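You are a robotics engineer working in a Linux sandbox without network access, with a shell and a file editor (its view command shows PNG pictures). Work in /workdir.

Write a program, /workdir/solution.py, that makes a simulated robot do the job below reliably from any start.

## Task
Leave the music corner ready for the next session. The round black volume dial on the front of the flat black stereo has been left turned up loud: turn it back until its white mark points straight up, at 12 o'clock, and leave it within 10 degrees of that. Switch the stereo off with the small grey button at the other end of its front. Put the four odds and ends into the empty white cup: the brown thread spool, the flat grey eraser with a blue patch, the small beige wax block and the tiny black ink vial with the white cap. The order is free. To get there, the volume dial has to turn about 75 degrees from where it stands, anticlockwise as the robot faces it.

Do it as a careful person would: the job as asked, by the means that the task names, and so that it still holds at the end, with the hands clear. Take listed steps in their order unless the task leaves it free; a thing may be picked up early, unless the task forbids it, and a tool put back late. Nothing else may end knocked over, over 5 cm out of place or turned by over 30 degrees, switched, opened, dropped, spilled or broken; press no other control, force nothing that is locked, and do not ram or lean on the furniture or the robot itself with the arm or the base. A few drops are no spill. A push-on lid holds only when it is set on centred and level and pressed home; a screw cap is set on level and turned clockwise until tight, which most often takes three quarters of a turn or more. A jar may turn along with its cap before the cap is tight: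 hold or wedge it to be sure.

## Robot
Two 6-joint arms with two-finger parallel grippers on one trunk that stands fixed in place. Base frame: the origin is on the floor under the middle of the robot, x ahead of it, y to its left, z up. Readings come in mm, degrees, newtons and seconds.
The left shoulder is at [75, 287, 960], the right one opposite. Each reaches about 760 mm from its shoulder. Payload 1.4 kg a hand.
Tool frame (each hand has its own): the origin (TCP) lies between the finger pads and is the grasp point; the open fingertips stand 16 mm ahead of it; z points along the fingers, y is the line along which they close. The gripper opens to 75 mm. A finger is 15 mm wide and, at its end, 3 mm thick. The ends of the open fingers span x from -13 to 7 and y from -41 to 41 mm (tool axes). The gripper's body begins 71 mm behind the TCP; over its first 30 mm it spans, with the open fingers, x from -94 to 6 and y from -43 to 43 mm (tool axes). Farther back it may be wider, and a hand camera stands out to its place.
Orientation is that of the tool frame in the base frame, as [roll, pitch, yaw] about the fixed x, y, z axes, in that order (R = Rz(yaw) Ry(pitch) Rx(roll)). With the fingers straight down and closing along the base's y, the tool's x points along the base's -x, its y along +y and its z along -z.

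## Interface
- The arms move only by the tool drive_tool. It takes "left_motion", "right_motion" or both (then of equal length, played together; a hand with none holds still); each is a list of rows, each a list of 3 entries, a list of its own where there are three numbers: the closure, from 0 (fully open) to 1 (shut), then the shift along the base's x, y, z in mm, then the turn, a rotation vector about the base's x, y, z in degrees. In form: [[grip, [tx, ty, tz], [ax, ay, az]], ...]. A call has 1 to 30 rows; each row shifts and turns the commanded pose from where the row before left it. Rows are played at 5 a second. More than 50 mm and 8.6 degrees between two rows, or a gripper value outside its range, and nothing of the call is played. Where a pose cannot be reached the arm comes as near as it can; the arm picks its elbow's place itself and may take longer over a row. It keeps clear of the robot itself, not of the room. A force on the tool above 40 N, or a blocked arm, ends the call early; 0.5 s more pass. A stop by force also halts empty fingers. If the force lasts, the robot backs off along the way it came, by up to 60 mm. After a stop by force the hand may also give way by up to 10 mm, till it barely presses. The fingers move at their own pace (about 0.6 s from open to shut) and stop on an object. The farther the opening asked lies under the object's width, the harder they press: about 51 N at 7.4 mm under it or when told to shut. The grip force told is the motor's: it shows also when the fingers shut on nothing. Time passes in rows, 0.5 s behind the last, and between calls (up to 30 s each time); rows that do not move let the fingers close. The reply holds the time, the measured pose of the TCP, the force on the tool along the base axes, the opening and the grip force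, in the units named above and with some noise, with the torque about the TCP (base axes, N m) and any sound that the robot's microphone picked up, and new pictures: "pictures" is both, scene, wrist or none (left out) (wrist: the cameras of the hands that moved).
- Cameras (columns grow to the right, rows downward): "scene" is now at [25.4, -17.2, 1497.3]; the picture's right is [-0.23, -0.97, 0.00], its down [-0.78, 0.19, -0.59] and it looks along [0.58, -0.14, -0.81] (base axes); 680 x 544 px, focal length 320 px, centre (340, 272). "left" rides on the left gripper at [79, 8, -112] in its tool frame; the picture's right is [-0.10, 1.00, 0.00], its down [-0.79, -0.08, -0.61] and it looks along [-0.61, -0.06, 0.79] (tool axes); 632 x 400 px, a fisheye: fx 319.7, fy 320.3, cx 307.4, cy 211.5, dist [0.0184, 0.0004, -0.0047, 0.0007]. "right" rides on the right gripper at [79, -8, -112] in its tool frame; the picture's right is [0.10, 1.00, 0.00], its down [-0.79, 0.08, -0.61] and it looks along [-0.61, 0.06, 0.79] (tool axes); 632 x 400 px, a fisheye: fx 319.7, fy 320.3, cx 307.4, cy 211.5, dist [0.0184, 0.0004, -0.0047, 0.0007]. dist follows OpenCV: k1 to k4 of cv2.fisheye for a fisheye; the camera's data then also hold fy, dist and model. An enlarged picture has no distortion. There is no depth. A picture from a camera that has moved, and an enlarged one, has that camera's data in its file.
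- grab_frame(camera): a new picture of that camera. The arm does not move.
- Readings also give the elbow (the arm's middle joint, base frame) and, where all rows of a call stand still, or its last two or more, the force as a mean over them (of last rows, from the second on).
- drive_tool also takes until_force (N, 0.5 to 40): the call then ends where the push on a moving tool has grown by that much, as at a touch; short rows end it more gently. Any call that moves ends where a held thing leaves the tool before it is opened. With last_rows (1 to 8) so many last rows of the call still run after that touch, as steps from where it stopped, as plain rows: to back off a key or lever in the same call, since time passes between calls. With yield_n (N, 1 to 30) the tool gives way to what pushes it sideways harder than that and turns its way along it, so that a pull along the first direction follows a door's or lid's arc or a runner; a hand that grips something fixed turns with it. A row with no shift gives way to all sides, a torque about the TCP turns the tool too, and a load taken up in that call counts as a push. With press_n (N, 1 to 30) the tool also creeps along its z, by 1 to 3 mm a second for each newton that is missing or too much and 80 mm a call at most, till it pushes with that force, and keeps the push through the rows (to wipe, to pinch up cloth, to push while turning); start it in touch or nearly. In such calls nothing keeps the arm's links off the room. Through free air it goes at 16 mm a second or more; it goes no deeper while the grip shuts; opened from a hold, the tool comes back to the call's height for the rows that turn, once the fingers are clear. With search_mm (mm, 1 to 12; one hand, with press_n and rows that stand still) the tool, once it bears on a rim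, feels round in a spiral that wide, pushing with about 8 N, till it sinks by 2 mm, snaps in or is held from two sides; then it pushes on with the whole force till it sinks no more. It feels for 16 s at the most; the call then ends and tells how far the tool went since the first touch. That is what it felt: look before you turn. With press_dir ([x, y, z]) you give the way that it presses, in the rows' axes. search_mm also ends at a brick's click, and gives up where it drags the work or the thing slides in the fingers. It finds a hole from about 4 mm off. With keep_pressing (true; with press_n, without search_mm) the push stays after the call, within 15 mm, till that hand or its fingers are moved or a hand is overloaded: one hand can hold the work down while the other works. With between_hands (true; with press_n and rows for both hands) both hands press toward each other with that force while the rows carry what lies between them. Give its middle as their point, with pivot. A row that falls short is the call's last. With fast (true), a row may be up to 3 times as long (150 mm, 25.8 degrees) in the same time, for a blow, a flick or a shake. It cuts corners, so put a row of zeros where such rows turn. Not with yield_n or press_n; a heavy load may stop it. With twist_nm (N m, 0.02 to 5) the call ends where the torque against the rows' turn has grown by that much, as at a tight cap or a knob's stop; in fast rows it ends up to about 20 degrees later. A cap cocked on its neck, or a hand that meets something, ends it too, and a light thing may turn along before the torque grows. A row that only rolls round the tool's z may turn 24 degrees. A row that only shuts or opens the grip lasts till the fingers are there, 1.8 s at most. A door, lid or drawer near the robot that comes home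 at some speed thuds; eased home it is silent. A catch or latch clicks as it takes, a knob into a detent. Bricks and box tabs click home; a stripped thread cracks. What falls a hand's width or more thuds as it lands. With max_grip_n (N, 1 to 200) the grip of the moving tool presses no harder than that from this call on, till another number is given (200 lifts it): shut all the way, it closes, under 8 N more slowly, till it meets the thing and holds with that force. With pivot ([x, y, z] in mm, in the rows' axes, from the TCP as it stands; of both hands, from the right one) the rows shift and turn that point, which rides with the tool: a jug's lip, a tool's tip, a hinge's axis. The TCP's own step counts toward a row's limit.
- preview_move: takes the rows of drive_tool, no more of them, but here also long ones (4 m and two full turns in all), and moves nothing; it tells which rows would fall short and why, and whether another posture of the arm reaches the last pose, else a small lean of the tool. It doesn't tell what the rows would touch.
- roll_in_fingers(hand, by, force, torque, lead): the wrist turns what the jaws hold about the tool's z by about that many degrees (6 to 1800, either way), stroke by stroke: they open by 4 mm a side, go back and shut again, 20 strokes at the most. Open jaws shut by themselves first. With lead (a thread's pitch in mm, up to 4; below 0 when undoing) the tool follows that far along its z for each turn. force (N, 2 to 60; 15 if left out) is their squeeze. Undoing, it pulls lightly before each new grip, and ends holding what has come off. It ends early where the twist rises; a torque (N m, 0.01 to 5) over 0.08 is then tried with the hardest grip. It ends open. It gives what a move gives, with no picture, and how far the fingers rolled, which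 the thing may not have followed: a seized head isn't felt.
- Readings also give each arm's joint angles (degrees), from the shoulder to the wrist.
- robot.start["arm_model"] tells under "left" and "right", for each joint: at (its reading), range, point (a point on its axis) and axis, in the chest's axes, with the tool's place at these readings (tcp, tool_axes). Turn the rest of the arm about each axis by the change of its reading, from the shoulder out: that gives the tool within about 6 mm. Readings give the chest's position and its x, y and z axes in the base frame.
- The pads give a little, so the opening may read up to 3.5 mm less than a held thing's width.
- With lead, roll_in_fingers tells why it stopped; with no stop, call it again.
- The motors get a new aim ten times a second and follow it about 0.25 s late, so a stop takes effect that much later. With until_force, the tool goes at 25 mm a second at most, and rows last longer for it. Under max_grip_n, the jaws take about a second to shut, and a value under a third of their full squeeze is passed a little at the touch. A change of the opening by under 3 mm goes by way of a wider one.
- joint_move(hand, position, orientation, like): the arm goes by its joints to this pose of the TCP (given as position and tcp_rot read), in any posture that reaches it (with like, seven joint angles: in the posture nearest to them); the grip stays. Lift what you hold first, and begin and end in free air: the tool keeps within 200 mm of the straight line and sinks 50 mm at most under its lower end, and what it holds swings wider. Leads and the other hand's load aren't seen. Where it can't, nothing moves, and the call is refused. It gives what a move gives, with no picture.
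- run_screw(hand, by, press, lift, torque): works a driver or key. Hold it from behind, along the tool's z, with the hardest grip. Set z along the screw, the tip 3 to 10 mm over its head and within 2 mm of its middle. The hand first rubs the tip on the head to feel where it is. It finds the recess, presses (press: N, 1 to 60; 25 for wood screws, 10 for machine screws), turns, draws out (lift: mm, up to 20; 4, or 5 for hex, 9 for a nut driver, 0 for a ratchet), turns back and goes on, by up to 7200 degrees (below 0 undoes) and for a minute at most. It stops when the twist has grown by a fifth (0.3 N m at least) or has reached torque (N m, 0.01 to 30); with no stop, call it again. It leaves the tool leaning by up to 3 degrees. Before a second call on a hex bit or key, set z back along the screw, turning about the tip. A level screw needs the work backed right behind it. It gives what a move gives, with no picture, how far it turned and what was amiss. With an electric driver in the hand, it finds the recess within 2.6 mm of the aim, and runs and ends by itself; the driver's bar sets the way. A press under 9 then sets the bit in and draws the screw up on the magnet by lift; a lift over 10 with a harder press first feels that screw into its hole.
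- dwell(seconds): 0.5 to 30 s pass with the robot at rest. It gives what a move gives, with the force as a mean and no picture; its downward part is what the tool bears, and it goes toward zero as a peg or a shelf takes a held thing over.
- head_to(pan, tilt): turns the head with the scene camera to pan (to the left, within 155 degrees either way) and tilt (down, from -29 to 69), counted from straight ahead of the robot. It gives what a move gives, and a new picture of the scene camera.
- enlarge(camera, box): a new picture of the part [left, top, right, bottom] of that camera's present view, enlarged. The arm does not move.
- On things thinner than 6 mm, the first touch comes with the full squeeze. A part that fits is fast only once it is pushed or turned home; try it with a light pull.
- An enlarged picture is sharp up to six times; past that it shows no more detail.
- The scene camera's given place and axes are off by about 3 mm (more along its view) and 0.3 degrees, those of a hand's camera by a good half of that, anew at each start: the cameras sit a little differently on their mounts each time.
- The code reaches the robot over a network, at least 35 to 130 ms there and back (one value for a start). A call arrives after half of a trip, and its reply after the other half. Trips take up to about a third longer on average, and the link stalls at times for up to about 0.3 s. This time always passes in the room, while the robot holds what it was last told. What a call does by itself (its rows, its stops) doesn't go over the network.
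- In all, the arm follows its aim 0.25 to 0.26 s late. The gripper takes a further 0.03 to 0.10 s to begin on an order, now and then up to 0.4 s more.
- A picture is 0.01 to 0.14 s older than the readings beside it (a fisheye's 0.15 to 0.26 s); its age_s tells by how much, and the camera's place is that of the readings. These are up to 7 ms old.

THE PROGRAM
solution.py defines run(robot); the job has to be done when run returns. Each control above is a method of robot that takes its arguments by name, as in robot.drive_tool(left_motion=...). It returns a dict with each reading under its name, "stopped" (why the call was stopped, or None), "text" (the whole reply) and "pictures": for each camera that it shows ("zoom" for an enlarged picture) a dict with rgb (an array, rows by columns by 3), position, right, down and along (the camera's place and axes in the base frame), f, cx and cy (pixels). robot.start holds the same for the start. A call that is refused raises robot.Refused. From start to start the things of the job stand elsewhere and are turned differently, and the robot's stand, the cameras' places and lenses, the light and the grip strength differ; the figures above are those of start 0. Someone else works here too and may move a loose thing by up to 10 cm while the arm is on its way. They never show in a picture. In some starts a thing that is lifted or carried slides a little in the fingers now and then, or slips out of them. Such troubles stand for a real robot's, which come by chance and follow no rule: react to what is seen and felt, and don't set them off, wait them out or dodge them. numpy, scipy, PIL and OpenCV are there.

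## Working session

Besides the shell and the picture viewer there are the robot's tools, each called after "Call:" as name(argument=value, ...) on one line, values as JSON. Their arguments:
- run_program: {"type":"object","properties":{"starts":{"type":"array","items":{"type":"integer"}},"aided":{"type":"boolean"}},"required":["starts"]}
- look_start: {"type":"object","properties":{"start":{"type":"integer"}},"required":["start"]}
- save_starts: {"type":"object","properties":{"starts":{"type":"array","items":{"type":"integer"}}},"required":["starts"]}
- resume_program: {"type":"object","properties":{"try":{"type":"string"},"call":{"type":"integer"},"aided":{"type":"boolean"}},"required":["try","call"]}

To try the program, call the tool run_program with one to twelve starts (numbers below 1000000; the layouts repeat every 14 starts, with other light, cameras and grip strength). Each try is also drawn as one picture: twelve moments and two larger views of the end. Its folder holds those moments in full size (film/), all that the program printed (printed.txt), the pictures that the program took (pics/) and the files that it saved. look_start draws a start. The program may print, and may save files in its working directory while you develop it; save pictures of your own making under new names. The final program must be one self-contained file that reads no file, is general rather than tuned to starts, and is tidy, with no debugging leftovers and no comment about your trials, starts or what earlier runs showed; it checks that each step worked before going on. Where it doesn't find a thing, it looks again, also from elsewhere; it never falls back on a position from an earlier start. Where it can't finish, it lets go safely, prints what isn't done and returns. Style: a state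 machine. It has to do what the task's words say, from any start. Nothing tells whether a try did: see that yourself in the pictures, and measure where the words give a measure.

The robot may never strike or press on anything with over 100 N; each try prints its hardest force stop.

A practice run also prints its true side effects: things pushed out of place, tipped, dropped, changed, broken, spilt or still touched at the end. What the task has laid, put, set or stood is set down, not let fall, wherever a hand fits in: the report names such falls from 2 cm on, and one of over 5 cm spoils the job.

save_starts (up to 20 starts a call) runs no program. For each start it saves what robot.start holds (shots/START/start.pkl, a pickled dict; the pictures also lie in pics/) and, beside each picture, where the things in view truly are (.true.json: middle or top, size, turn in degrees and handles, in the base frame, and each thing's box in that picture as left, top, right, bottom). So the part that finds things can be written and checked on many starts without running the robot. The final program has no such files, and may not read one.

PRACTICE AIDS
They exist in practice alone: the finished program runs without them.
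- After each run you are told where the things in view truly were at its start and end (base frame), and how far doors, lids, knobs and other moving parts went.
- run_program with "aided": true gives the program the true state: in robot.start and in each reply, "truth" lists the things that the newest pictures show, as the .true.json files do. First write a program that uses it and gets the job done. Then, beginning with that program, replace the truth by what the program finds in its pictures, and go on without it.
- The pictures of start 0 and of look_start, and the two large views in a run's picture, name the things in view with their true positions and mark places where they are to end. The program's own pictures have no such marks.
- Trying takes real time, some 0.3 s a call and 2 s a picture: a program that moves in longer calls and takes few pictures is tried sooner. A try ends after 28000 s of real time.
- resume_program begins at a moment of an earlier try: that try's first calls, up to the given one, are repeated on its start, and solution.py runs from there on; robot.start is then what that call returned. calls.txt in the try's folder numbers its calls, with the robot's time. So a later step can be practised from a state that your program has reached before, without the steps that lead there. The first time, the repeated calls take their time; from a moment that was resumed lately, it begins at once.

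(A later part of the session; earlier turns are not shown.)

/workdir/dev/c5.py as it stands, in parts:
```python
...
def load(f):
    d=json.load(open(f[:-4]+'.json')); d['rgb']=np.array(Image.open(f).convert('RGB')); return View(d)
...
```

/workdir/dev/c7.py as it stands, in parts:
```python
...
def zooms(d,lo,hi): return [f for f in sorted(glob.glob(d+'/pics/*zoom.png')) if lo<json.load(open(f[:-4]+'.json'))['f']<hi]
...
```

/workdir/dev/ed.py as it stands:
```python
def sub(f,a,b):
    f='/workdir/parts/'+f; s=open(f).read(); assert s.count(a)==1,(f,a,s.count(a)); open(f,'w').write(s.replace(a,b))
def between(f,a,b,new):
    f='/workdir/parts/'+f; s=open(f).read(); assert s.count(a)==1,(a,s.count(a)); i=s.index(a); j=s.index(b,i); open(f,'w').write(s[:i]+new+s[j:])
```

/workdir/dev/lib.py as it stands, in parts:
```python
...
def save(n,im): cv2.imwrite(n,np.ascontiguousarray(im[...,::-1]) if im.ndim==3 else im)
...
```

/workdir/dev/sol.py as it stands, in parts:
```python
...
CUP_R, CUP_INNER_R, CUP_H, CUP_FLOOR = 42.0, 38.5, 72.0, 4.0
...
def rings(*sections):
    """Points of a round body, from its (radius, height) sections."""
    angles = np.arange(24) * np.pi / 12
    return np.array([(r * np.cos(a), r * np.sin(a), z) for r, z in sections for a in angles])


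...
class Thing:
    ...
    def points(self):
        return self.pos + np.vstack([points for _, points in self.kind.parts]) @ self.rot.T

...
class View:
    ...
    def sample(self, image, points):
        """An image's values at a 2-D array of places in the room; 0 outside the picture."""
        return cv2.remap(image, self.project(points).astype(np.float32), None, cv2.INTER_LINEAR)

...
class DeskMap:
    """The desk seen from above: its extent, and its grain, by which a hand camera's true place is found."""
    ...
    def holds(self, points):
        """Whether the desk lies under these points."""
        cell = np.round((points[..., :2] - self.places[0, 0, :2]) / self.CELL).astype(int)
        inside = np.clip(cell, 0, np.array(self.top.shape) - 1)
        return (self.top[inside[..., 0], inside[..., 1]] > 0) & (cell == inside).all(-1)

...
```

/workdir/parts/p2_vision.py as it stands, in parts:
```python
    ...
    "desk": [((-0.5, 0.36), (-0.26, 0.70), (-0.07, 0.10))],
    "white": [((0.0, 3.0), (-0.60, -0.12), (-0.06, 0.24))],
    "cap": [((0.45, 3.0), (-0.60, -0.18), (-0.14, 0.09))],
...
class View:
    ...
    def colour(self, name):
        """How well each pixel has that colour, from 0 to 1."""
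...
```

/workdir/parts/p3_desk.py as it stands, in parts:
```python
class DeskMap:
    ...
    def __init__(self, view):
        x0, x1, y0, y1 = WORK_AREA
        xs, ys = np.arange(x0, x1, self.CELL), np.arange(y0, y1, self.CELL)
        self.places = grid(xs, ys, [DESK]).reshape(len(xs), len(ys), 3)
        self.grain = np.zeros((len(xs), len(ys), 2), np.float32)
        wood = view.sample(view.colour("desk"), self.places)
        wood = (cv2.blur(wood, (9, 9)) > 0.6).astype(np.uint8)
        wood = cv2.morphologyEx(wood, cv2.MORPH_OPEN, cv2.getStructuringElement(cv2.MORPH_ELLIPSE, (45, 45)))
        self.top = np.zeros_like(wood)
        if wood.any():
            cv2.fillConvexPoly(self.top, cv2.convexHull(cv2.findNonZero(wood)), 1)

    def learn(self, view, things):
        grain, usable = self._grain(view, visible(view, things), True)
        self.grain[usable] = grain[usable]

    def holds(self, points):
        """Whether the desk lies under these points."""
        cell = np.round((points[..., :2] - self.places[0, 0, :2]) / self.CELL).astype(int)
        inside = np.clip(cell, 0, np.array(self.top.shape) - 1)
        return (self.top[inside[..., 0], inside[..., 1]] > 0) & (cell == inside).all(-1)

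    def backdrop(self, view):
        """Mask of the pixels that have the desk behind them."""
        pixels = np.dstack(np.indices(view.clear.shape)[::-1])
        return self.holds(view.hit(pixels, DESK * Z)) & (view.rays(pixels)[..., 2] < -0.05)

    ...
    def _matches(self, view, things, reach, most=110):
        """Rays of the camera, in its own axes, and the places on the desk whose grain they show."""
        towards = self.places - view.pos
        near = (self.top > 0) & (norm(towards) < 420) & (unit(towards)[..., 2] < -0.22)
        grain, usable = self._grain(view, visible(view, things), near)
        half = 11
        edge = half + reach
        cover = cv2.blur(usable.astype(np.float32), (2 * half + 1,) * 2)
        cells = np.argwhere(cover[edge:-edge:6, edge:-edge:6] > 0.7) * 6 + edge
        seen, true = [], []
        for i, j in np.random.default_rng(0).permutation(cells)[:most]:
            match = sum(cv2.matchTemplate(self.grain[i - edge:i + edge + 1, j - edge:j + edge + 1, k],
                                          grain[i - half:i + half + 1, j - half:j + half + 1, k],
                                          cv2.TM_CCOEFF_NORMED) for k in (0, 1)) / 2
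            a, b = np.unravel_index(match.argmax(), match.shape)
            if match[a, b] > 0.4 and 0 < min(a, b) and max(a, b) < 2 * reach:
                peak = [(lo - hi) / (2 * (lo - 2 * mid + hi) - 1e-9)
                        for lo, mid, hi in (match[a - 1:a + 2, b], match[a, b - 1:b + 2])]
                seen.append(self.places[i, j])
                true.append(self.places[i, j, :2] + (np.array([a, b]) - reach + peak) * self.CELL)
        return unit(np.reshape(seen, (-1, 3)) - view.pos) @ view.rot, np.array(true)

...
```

```bash
cd /workdir; cat parts/p6_job.py; cat dev/c5.py dev/c7.py; cat dev/tail.py dev/build.sh dev/mk.sh dev/sm.sh dev/lg.sh
```

```text
# ---------------------------------------------------------------- the job

ODDS = ("wax", "spool", "vial", "eraser")  # the tallest goes in first; the flat eraser lies on the others
STEPS = {**{name: f"the {name} is not in the cup" for name in ODDS},
         "dial": "the dial's mark is not at 12 o'clock", "button": "the stereo is not switched off"}
PLANNERS = {"dial": (plan_pinch, ["right"]), "button": (plan_press, ["left"]),
            **{name: (plan_pick, ["right", "left"]) for name in ODDS}}
PARK = {side: (np.array([240.0, -350.0 * sign, 970.0]), facing(-15 * sign, 5)) for side, sign in MIRROR.items()}
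LOOKOUTS = (("right", 25), ("right", -5), ("right", 50), ("left", -20), ("left", -45))  # hand and azimuth
GRIP_N = 20.0
GOOD_GAP, FAIR_GAP = 10.0, 6.0  # between the hand and what it is not to touch
SHIFTS = (16.0, 27.0, 38.0)  # how far from its place the cup may go when it is in the way
DEEP_ENOUGH = 16.0  # a thing is let go only when it reaches this far into the cup
DIAL_TOLERANCE, BACKLASH = 4.0, 0.5
MOST_TRIES = 8


def gap_of(pose):
    return pose.gap if pose else 0.0


class Job:
    """The state machine: each state is a method that returns the next one."""

    def __init__(self, robot):
        self.robot = robot
        self.arms = {side: Arm(robot, side) for side in MIRROR}
        self.scene = self.desk = None
        self.things = {}   # what stands on the desk, by name
        self.missed = {}   # where a hand's camera looked for a thing in vain
        self.spots = {}    # what is in the cup: its place there, its radius and its height
        self.blocked = []  # the same for places in the cup where the present load met something
        self.cup_home = self.cup_left = None  # the cup's own place, and where the robot last left it
        self.angle = None  # of the dial's mark
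        self.done, self.tries, self.put_off = set(), Counter(), Counter()
        self.step = self.arm = self.pose = self.origin = self.shift = None

    # Looking.

    def park(self):
        for side, arm in self.arms.items():
            if norm(arm.pos - PARK[side][0]) > 30:
                arm.travel(*PARK[side])
                if norm(arm.aim[0] - arm.read[0]) > 14:
                    arm.aim = arm.read

    def zoom(self, point, focal):
        """An enlarged view from the head, with this focal length."""
        half = np.array(self.scene.clear.shape[::-1]) / 2
        reach = half * self.scene.focal[0] / focal
        middle = np.clip(self.scene.project(point), reach, 2 * half - reach)
        box = [int(round(edge)) for edge in (*(middle - reach), *(middle + reach))]
        return View(self.robot.enlarge(camera="scene", box=box)["pictures"]["zoom"])

    def others(self, *names):
        return [thing for name, thing in self.things.items() if name not in ("stereo", *names)]

    def seek(self, name, *views):
        """Notes where the first of these views that shows the thing has it. False if none does."""
        hiders = [self.things[big] for big in ("case", "cup") if big in self.things and big != name]
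        least = 0.4 if name == "stereo" else 0.72 if name in self.done else 0.6
        thing = next(filter(None, (find(view, name, self.desk, hiders, least) for view in views)), None)
        if thing is None:
            return False
        self.things[name] = thing
        self.done.discard(name)
        self.spots.pop(name, None)
        if name == "stereo":
            for part, at in (("case", CASE_AT), ("dial", DIAL_AT), ("button", BUTTON_AT)):
                self.things[part] = Thing(part, thing.place(at), thing.rot)
        if name == "cup":
            if self.cup_left is None or norm(thing.pos - self.cup_left) > 25:  # someone else has put it there
                self.cup_home = thing.pos
            self.cup_left = thing.pos
        return True

    def close_up(self, name):
        """Takes a control's place from an enlarged view, and gives that view."""
        view = self.zoom(self.things[name].pos, 1900)
        found = find_control(view, self.things[name])
        if found.score > 0.25:
            self.things[name] = found
        return view

    def look(self):
        return self.arm.look(self.desk, self.others())

    def sight(self, name):
        """The thing as the hand's camera has it. None if it seems moved, unless the head saw it there again."""
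        view, located = self.look()
        thing = self.things[name]
        nearer = [other for other in self.others(name) if norm(other.pos - view.pos) < norm(thing.pos - view.pos)]
        known = visible(view, nearer) * self.desk.backdrop(view)
        if in_sight(view, thing, known) < 0.45:
            return thing
        seen = fit(view, thing, known)
        if seen.score < 0.5 or norm(seen.pos - thing.pos) > (9 if located else 16):
            before, self.missed[name] = self.missed.get(name, np.inf), thing.pos
            return thing if norm(before - thing.pos) < 5 else None
        return seen.moved((thing.pos - seen.pos) / 2) if located else seen

    def come_over(self, name, height, hanging=TIP):
        """Brings the TCP to this height over its planned pose at a thing. False if the thing has been moved."""
        arm, pose = self.arm, self.pose
        offset = pose.pos - self.things[name].pos
        seen = arm.travel(vantage(arm, pose, hanging), pose.rot) and self.sight(name)
        if not seen:
            return False
        hover = (seen.pos + offset) * (1, 1, 0) + height * Z
        seen = arm.go(lifted(hover, pose.rot, hanging), pose.rot) and arm.go(hover, pose.rot) and self.sight(name)
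        if not seen:
            return False
        self.things[name], pose.pos = seen, seen.pos + offset
        arm.settle(pose.pos * (1, 1, 0) + (height - 3) * Z, (1.8, 1.8, 8))
        return True

    def open_over(self, name):
        self.arm.open_to(self.pose.opening)
        return self.come_over(name, self.things[name].points[:, 2].max() + TIP + 10)

    def holding(self):
        return self.arm.opening > self.origin.width - 6

    # States that look and decide.

    def survey(self):
        """With both arms out of the way, sees where everything is and what is done."""
        self.park()
        self.scene = View(self.robot.head_to(pan=-7, tilt=52)["pictures"]["scene"])
        wide = self.zoom((580, -70, DESK), 700)
        self.things, self.desk, middle = {}, DeskMap(wide), (570, -150, DESK)
        if self.seek("stereo", wide):
            stereo = self.things["stereo"]
            middle = stereo.place((-140, -200, 0))
            self.angle = mark_angle(self.close_up("dial"), self.things["dial"])
            tolerance = DIAL_TOLERANCE + (2 if "dial" in self.done else 0)
            self.done -= {"dial", "button"}
            if self.angle is not None and abs(self.angle) < tolerance:
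                self.done.add("dial")
            if not displays_lit(wide, stereo):
                self.done.add("button")
        close = self.zoom(middle, 1150)
        for name in ("cup", *ODDS):
            self.seek(name, close, wide)
        for view in (wide, close):
            self.desk.learn(view, self.others())
        return self.choose

    def choose(self):
        left = [step for step in STEPS if step not in self.done and self.tries[step] < MOST_TRIES]
        if not left:
            return self.finish
        self.step = min(left, key=self.put_off.__getitem__)
        self.tries[self.step] += 1
        return self.search

    def search(self):
        """Looks with the hands' cameras, from above the desk, for whatever the step needs and is missing."""
        needed = ("stereo", "cup", self.step) if self.step in ODDS else ("stereo",)
        in_cup = False
        for side, azimuth in LOOKOUTS:
            missing = [name for name in needed if name not in self.things]
            if not missing:
                break
            self.arm = self.arms[side]
            self.arm.travel(SHOULDER[side] + spin(Z, azimuth) @ (430, 0, -10), facing(azimuth, 10))
            view, _ = self.look()
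            for name in missing:
                self.seek(name, view)
            if self.step in missing and "cup" in self.things:
                in_cup = in_cup or shows_in_cup(view, self.things["cup"], self.step)
            self.park()
        if all(name in self.things for name in needed):
            return self.plan
        if in_cup and self.step not in self.things:
            self.done.add(self.step)
        return self.postpone

    def postpone(self):
        """Lets the other steps go first: they may clear the view or the way."""
        self.put_off[self.step] += 1
        self.tries[self.step] += 1
        return self.survey

    def plan(self):
        """Chooses the hand and its pose for the step; where the cup is in the way, has it shifted first."""
        if self.step == "button":
            self.close_up("button")
        planner, sides = PLANNERS[self.step]
        self.pose = None
        for side in sides:
            pose_among = partial(planner, self.arms[side], self.things[self.step])
            pose = pose_among(self.others(self.step))
            if gap_of(pose) < GOOD_GAP and "cup" in self.things:
                self.shift = self.best_shift(pose_among, max(gap_of(pose) + 3, FAIR_GAP))
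                if self.shift is not None:
                    return self.shift_cup
            if gap_of(pose) > gap_of(self.pose):
                self.pose, self.arm = pose, self.arms[side]
            if gap_of(self.pose) >= FAIR_GAP:
                break
        if self.pose is None or (self.pose.gap < FAIR_GAP and not self.put_off[self.step]):
            return self.postpone
        return {"dial": self.reach_dial, "button": self.press}.get(self.step, self.approach)

    # Making room.

    def shift_hold(self, shift):
        """The pose and the arm by which the cup can be shifted so, or None."""
        for arm in self.arms.values():
            pose = plan_shift(arm, self.things["cup"], shift, self.others("cup"))
            if pose:
                return pose, arm
        return None

    def best_shift(self, pose_among, least):
        """A small shift of the cup to a free place on the desk that widens the step's gap beyond least, or None."""
        cup, rest, best = self.things["cup"], self.others("cup", self.step), None
        for distance in SHIFTS:
            for shift in self.cup_home - cup.pos + spin(Z, range(0, 360, 30)) @ (distance, 0, 0):
                way = [cup.moved(shift * part) for part in (0.5, 1.0)]
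                if (norm(shift) < 8 or not self.desk.holds(way[1].pos + rings((CUP_R + 10, 0))).all()
                        or min(at.distance(thing.points).min() for at in way for thing in self.others("cup")) < 10):
                    continue
                gap = gap_of(pose_among([way[1], *rest]))
                if gap > least and self.shift_hold(shift):
                    best, least = shift, gap
            if best is not None and least > GOOD_GAP + 3:
                break
        return best

    def shift_cup(self):
        pose, arm = self.pose, self.arm = self.shift_hold(self.shift)
        if not self.open_over("cup"):
            return self.withdraw
        arm.advance(pose.pos, -Z, 12, 14)
        arm.open_to(0, max_grip_n=GRIP_N)
        if 1 < arm.opening < 12:
            start = arm.pos
            if arm.nudge(14 * Z) and arm.nudge(self.shift):
                arm.advance(start + self.shift - 2 * Z, -Z, 5, 6)
            self.cup_left = self.cup_left + (arm.pos - start) * (1, 1, 0)
        arm.open_to(pose.opening)
        return self.withdraw

    # States that put a thing into the cup.

    def approach(self):
        return self.grip if self.open_over(self.step) else self.withdraw

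    def grip(self):
        arm, pose = self.arm, self.pose
        arm.advance(pose.pos, -Z, 12, 14)
        arm.open_to(0, max_grip_n=GRIP_N)
        if not -7 < arm.opening - pose.width < 6:
            arm.open_to(pose.opening)
            return self.withdraw
        arm.load = held(self.things.pop(self.step), arm.pos, arm.rot, arm.opening)
        self.origin, self.blocked = Pose(arm.pos, arm.rot, pose.opening, width=arm.opening), []
        arm.rise(HANGING)
        return self.carry if self.holding() else self.withdraw

    def carry(self):
        arm, taken = self.arm, [*self.spots.values(), *self.blocked]
        pose = self.pose = plan_place(arm, self.origin.width, self.things["cup"], taken, self.others("cup"))
        if pose is None:
            return self.put_back
        hanging = -(arm.load.points @ pose.rot.T)[:, 2].min()
        arrived = self.come_over("cup", DESK + CUP_H + 12 + hanging, HANGING)
        if not self.holding():
            return self.withdraw
        return self.release if arrived else self.refind_cup

    def release(self):
        arm = self.arm
        arm.advance(self.pose.pos, -Z, 8, 11)
        if not self.holding():
            return self.withdraw
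        points = carried(arm.load.points, arm.pos, arm.rot)
        spot, lowest = (points.mean(0) - self.things["cup"].pos) * (1, 1, 0), points[:, 2].min()
        if lowest > DESK + CUP_H - DEEP_ENOUGH / (2 if len(self.blocked) > 1 else 1):
            self.blocked.append((spot, 0, lowest - DESK - CUP_FLOOR))
            return self.refind_cup
        arm.open_to(self.pose.opening)
        self.done.add(self.step)
        size = arm.load.kind.size
        self.spots[self.step] = spot, size[0] / 2 + 1, size[2]
        return self.withdraw

    def refind_cup(self):
        """The cup has been moved or touched: finds it again from the head, the load still in the hand."""
        self.tries[self.step] += 1
        self.arm.rise(HANGING)
        self.park()
        if not self.holding():
            return self.withdraw
        if self.tries[self.step] > MOST_TRIES or not self.seek("cup", self.zoom(self.things["cup"].pos, 1150)):
            return self.put_back
        return self.carry

    def put_back(self):
        arm, origin = self.arm, self.origin
        arm.rise(HANGING)
        arm.travel(lifted(origin.pos, origin.rot, HANGING), origin.rot)
        self.look()
        arm.go(origin.pos + 30 * Z, origin.rot)
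        arm.advance(origin.pos, -Z, 8, 11)
        arm.open_to(origin.opening)
        return self.withdraw

    def withdraw(self):
        self.arm.load = None
        self.arm.rise()
        return self.survey

    # States that work the stereo.

    def come_before(self, way, run_up):
        """Brings the fingers to the start of the last part of the way. False if their true place isn't known."""
        arm, pose = self.arm, self.pose
        ready = pose.pos - run_up * way
        arm.open_to(pose.opening, max_grip_n=GRIP_N)
        if not arm.travel(lifted(ready, pose.rot), pose.rot):
            return False
        located = self.look()[1]
        if not arm.go(ready + 15 * Z, pose.rot) or not (self.look()[1] or located):
            return False
        arm.go(ready, pose.rot)
        arm.settle(ready, (3, 3, 4))
        return True

    def strokes(self):
        count = int(abs(self.angle) / STROKE) + 1
        return [self.angle / count + np.sign(self.angle) * BACKLASH] * count

    def reach_dial(self):
        if self.angle is None:
            return self.postpone
        pose, dial = self.pose, self.things["dial"]
        start = spin(dial.rot[:, 0], self.strokes()[0] / 2)
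        pose.pos, pose.rot = dial.pos + start @ (pose.pos - dial.pos), start @ pose.rot
        return self.turn_dial if self.come_before(way_in(pose.rot, dial), RUN_UP) else self.withdraw

    def turn_dial(self):
        arm, pose, dial = self.arm, self.pose, self.things["dial"]
        axis = dial.rot[:, 0]
        arm.advance(pose.pos, way_in(pose.rot, dial), 7, 10)
        for count, stroke in enumerate(self.strokes()):
            if count:
                arm.open_to(pose.opening)
                arm.swing(dial.pos, stroke * axis)
                arm.settle(pose.pos, (3, 3, 3), tries=3)
            arm.open_to(0, max_grip_n=GRIP_N)
            if not -8 < arm.opening - pose.width < 4 or not arm.swing(dial.pos, -stroke * axis):
                break
        arm.open_to(pose.opening)
        arm.nudge(8 * Z - RUN_UP * way_in(arm.rot, dial))
        return self.withdraw

    def press(self):
        inward = self.things["button"].rot[:, 0]
        if self.come_before(inward, 20):
            self.arm.advance(self.pose.pos + 12 * inward, inward, 3, 9)
            self.arm.nudge(20 * Z - 25 * inward)
        return self.withdraw

    # States that end.

    def recover(self):
        """After a refused call: sets down what is held and looks anew, unless that keeps happening."""
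        self.tries["refused"] += 1
        if self.tries["refused"] > MOST_TRIES:
            return self.finish
        for arm in self.arms.values():
            arm.aim = arm.read
        if self.arm is None:
            return self.survey
        return self.put_back if self.arm.load else self.withdraw

    def finish(self):
        left = [text for step, text in STEPS.items() if step not in self.done]
        print("Not done: " + "; ".join(left) + "." if left else "The music corner is ready.")


def run(robot):
    job = Job(robot)
    state = job.survey
    while state:
        try:
            state = state()
        except robot.Refused as refusal:
            print("Refused:", refusal)
            state = job.recover
import sys,json; sys.path.insert(0,'/workdir/dev')
from sol import *
from PIL import Image
np.set_printoptions(precision=2,suppress=True,linewidth=200)
def load(f):
    d=json.load(open(f[:-4]+'.json')); d['rgb']=np.array(Image.open(f).convert('RGB')); return View(d)
if __name__=='__main__':
    v=load('/workdir/runs/014_start3/pics/087_left.png')
    for p in [(295,50),(295,25),(285,15),(305,15),(295,5),(330,30),(265,20),(300,75)]: print(p,v.rgb[p[1],p[0]],v.tones[p[1],p[0]],v.colour('brown')[p[1],p[0]],v.colour('desk')[p[1],p[0]])
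from c5 import *
import glob
def zooms(d,lo,hi): return [f for f in sorted(glob.glob(d+'/pics/*zoom.png')) if lo<json.load(open(f[:-4]+'.json'))['f']<hi]
def stat(v,t):
    m=v.outline(t.points)>0.5; return np.percentile(v.tones[m],(25,50),0).T.ravel()
if __name__=='__main__':
  ims=[]
  for d in sorted(glob.glob('/workdir/runs/01[2-5]*')):
    W=zooms(d,600,800); line=d[-12:]
    for k,f in enumerate((W[0],W[-1])):
        v=load(f); st=find(v,'stereo',least=0.4); case=Thing('case',st.place((130,0,36)),st.rot); cup=find(v,'cup',[case],0.6)
        strip=grid([0],np.arange(-190,100),np.arange(48,68)); L=v.sample(v.rgb.max(-1),(st.place(np.zeros(3))+strip@st.rot.T)[None])
        line+=f' | lit {(L>200).mean():.3f} p97 {np.percentile(L,97):.0f}'
        for n in (ODDS if k else ['eraser']):
            t=find(v,n,[case]+([cup] if cup else []),0.4)
            if t:
                line+=f' {n[:2]}{t.pos[:2].astype(int)}{t.score:.2f}'+(str(stat(v,t)[1::2]) if n=='eraser' else '')
                if n=='eraser': c=v.project(t.pos).astype(int); ims.append(cv2.resize(cv2.getRectSubPix(v.rgb,(70,70),(float(c[0]),float(c[1]))),None,fx=2,fy=2))
    print(line)
  while len(ims)%9: ims.append(ims[0]*0)
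  Image.fromarray(np.vstack([np.hstack(ims[i:i+9]) for i in range(0,len(ims),9)]).astype(np.uint8)).save('o.png')


import sys; sys.path.insert(0,'/workdir/dev')
from harness import Rec, instrument
_run=run
def run(robot):
    robot=Rec(robot); instrument(globals(),robot)
    try: _run(robot)
    finally: robot.close()
#!/bin/sh
cat /workdir/parts/p*.py > /workdir/dev/sol.py
#!/bin/sh
cd /workdir; sh dev/build.sh; cat dev/sol.py dev/tail.py > solution.py
#!/bin/sh
# one line per event worth a look
for d in "$@"; do echo "-- $d: $(grep -c '^  #' $d/log.txt) moves; $(grep '^==' $d/log.txt | awk '{print $2":"substr($3,1,2)}' | grep -v '^search\|^withdraw\|^grip\|^carry\|^turn' | sed 's/approach/a/;s/release/r/;s/reach_dial/d/;s/shift_cup/SH/;s/press/p/' | tr '\n' ' ')"
grep "GONE\|THERE.*False\|LOOK False\|SWUNG False\|LYING" $d/log.txt | tr -s ' ' | cut -c1-200 | uniq | head -${N:-8}
grep "^  #" $d/log.txt | grep -v "F\[[^]]*\] *$" | grep -v "heard: click" | tr -s ' ' | cut -c1-170 | head -${N:-8}
grep "^TRUTH" $d/log.txt | tail -1 | tr -s ' ' | cut -c1-200
done
#!/bin/sh
# compact log
grep -v "^  #" $1/log.txt | grep -v "^== \(choose\|search\|survey\)" | tr -s ' ' | sed 's/\[ /[/g; s/\. / /g; s/\.\]/]/g' | cut -c1-${2:-220}
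grep "^  #" $1/log.txt | grep -v "F\[[^]]*\] *$" | tr -s ' ' | cut -c1-200
```

```bash
cd /workdir/dev; sh build.sh; cat > c8.py <<'E'
from c7 import *
ims=[]
for d in sorted(glob.glob('/workdir/runs/01[456]*')):
    W=zooms(d,600,800)
    if not W: continue
    v=load(W[0]); desk=DeskMap(v)
    flat=v.sample(v.rgb,desk.places).astype(np.uint8).copy()
    cs,_=cv2.findContours(desk.top,cv2.RETR_EXTERNAL,cv2.CHAIN_APPROX_SIMPLE); cv2.drawContours(flat,cs,-1,(0,255,0),2)
    flat=flat[::-1,::-1].copy(); cv2.putText(flat,d[-12:],(5,20),0,0.7,(255,255,0),2)
    ims.append(cv2.resize(flat,None,fx=0.6,fy=0.6,interpolation=cv2.INTER_AREA))
    if '113' in d: print(desk.holds(np.array([[419,-93,0],[445,4,0.]])))
while len(ims)%5: ims.append(ims[0]*0)
Image.fromarray(np.vstack([np.hstack(ims[i:i+5]) for i in range(0,len(ims),5)])).save('o.png')
E
python3 c8.py
```

```text
[False False]
```

View /workdir/dev/o.png

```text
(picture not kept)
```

```bash
cd /workdir/dev; cat ed.py; cat > c9.py <<'E'
from c7 import *
for d in sorted(glob.glob('/workdir/runs/01[456]*')):
    W=zooms(d,600,800)
    if not W: continue
    v=load(W[0]); t=v.tones; g=(v.rgb[...,1]>v.rgb[...,0]*1.25)&(v.rgb[...,1]>v.rgb[...,2]*1.1)&(v.rgb[...,1]>70)
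    g=cv2.erode(g.astype(np.uint8),np.ones((7,7),np.uint8))>0
    print(d[-12:],g.sum(),np.percentile(t[g],(1,50,99),0).T.ravel())
E
python3 c9.py
```

```text
def sub(f,a,b):
    f='/workdir/parts/'+f; s=open(f).read(); assert s.count(a)==1,(f,a,s.count(a)); open(f,'w').write(s.replace(a,b))
def between(f,a,b,new):
    f='/workdir/parts/'+f; s=open(f).read(); assert s.count(a)==1,(a,s.count(a)); i=s.index(a); j=s.index(b,i); open(f,'w').write(s[:i]+new+s[j:])
s/014_start0 20211 [ 0.46  0.5   0.57 -1.15 -1.13 -1.1  -0.54 -0.52 -0.5 ]
s/014_start3 19127 [ 0.41  0.46  0.51 -1.17 -1.15 -1.13 -0.53 -0.51 -0.49]
s/014_start7 21151 [ 0.43  0.48  0.53 -1.18 -1.16 -1.14 -0.53 -0.51 -0.49]
015_start101 19540 [ 0.39  0.45  0.51 -1.16 -1.14 -1.12 -0.52 -0.5  -0.48]
015_start102 23115 [ 0.36  0.48  0.56 -1.14 -1.12 -1.09 -0.53 -0.5  -0.47]
015_start103 20784 [ 0.36  0.4   0.46 -1.13 -1.11 -1.09 -0.53 -0.51 -0.49]
015_start104 19460 [ 0.39  0.45  0.52 -1.16 -1.13 -1.11 -0.52 -0.5  -0.47]
015_start106 21360 [ 0.34  0.45  0.5  -1.15 -1.13 -1.11 -0.53 -0.51 -0.49]
015_start107 22655 [ 0.36  0.5   0.58 -1.18 -1.16 -1.14 -0.54 -0.5  -0.48]
015_start108 19316 [ 0.43  0.47  0.52 -1.23 -1.21 -1.19 -0.53 -0.51 -0.49]
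015_start110 20988 [ 0.4   0.46  0.53 -1.14 -1.11 -1.08 -0.51 -0.49 -0.46]
016_start106 21526 [ 0.34  0.46  0.5  -1.15 -1.13 -1.11 -0.53 -0.51 -0.49]
016_start112 20427 [ 0.43  0.47  0.54 -1.22 -1.19 -1.17 -0.51 -0.49 -0.46]
016_start113 22600 [ 0.35  0.52  0.62 -1.18 -1.15 -1.11 -0.54 -0.49 -0.46]
016_start115 19201 [ 0.4   0.45  0.52 -1.16 -1.14 -1.11 -0.52 -0.5  -0.48]
016_start118 19490 [ 0.39  0.45  0.52 -1.19 -1.17 -1.15 -0.54 -0.52 -0.49]
016_start121 22898 [ 0.37  0.49  0.56 -1.14 -1.12 -1.09 -0.54 -0.51 -0.49]
016_start123 21112 [ 0.42  0.47  0.54 -1.19 -1.17 -1.15 -0.54 -0.52 -0.5 ]
016_start125 22881 [ 0.37  0.47  0.55 -1.15 -1.13 -1.07 -0.52 -0.49 -0.44]
```

```bash
cd /workdir/dev; python3 - <<'E'
from ed import *
sub('p2_vision.py','''    "white": [(''','''    "paper": [((-0.2, 1.2), (-1.6, -0.85), (-0.8, -0.25))],  # the green sheet along the desk's edge
    "white": [(''')
between('p3_desk.py','        wood = view.sample(view.colour("desk")','    def learn','''        wood, paper = (cv2.blur(view.sample(view.colour(name), self.places), (9, 9)) for name in ("desk", "paper"))
        wide = cv2.morphologyEx((wood + paper > 0.6).astype(np.uint8), cv2.MORPH_OPEN,
                                cv2.getStructuringElement(cv2.MORPH_ELLIPSE, (45, 45)))
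        self.top = np.zeros_like(wide)
        if wide.any():
            cv2.fillConvexPoly(self.top, cv2.convexHull(cv2.findNonZero(wide)), 1)
        self.bare = self.top * (paper < 0.5)

''')
between('p3_desk.py','    def holds(self','    def backdrop','''    def holds(self, points, bare=False):
        """Whether the desk, or the bare desk, lies under these points."""
        cell = np.round((points[..., :2] - self.places[0, 0, :2]) / self.CELL).astype(int)
        inside = np.clip(cell, 0, np.array(self.top.shape) - 1)
        return ((self.bare if bare else self.top)[inside[..., 0], inside[..., 1]] > 0) & (cell == inside).all(-1)

''')
sub('p3_desk.py','near = (self.top > 0)','near = (self.bare > 0)')
sub('p6_job.py','self.desk.holds(way[1].pos + rings((CUP_R + 10, 0))).all()','self.desk.holds(way[1].pos + rings((CUP_R + 10, 0)), bare=True).all()')
E
sh build.sh; sed -i "s#runs/01\[456\]\*#runs/01[0-6]*#" c8.py; python3 c8.py
```

```text
[ True  True]
```

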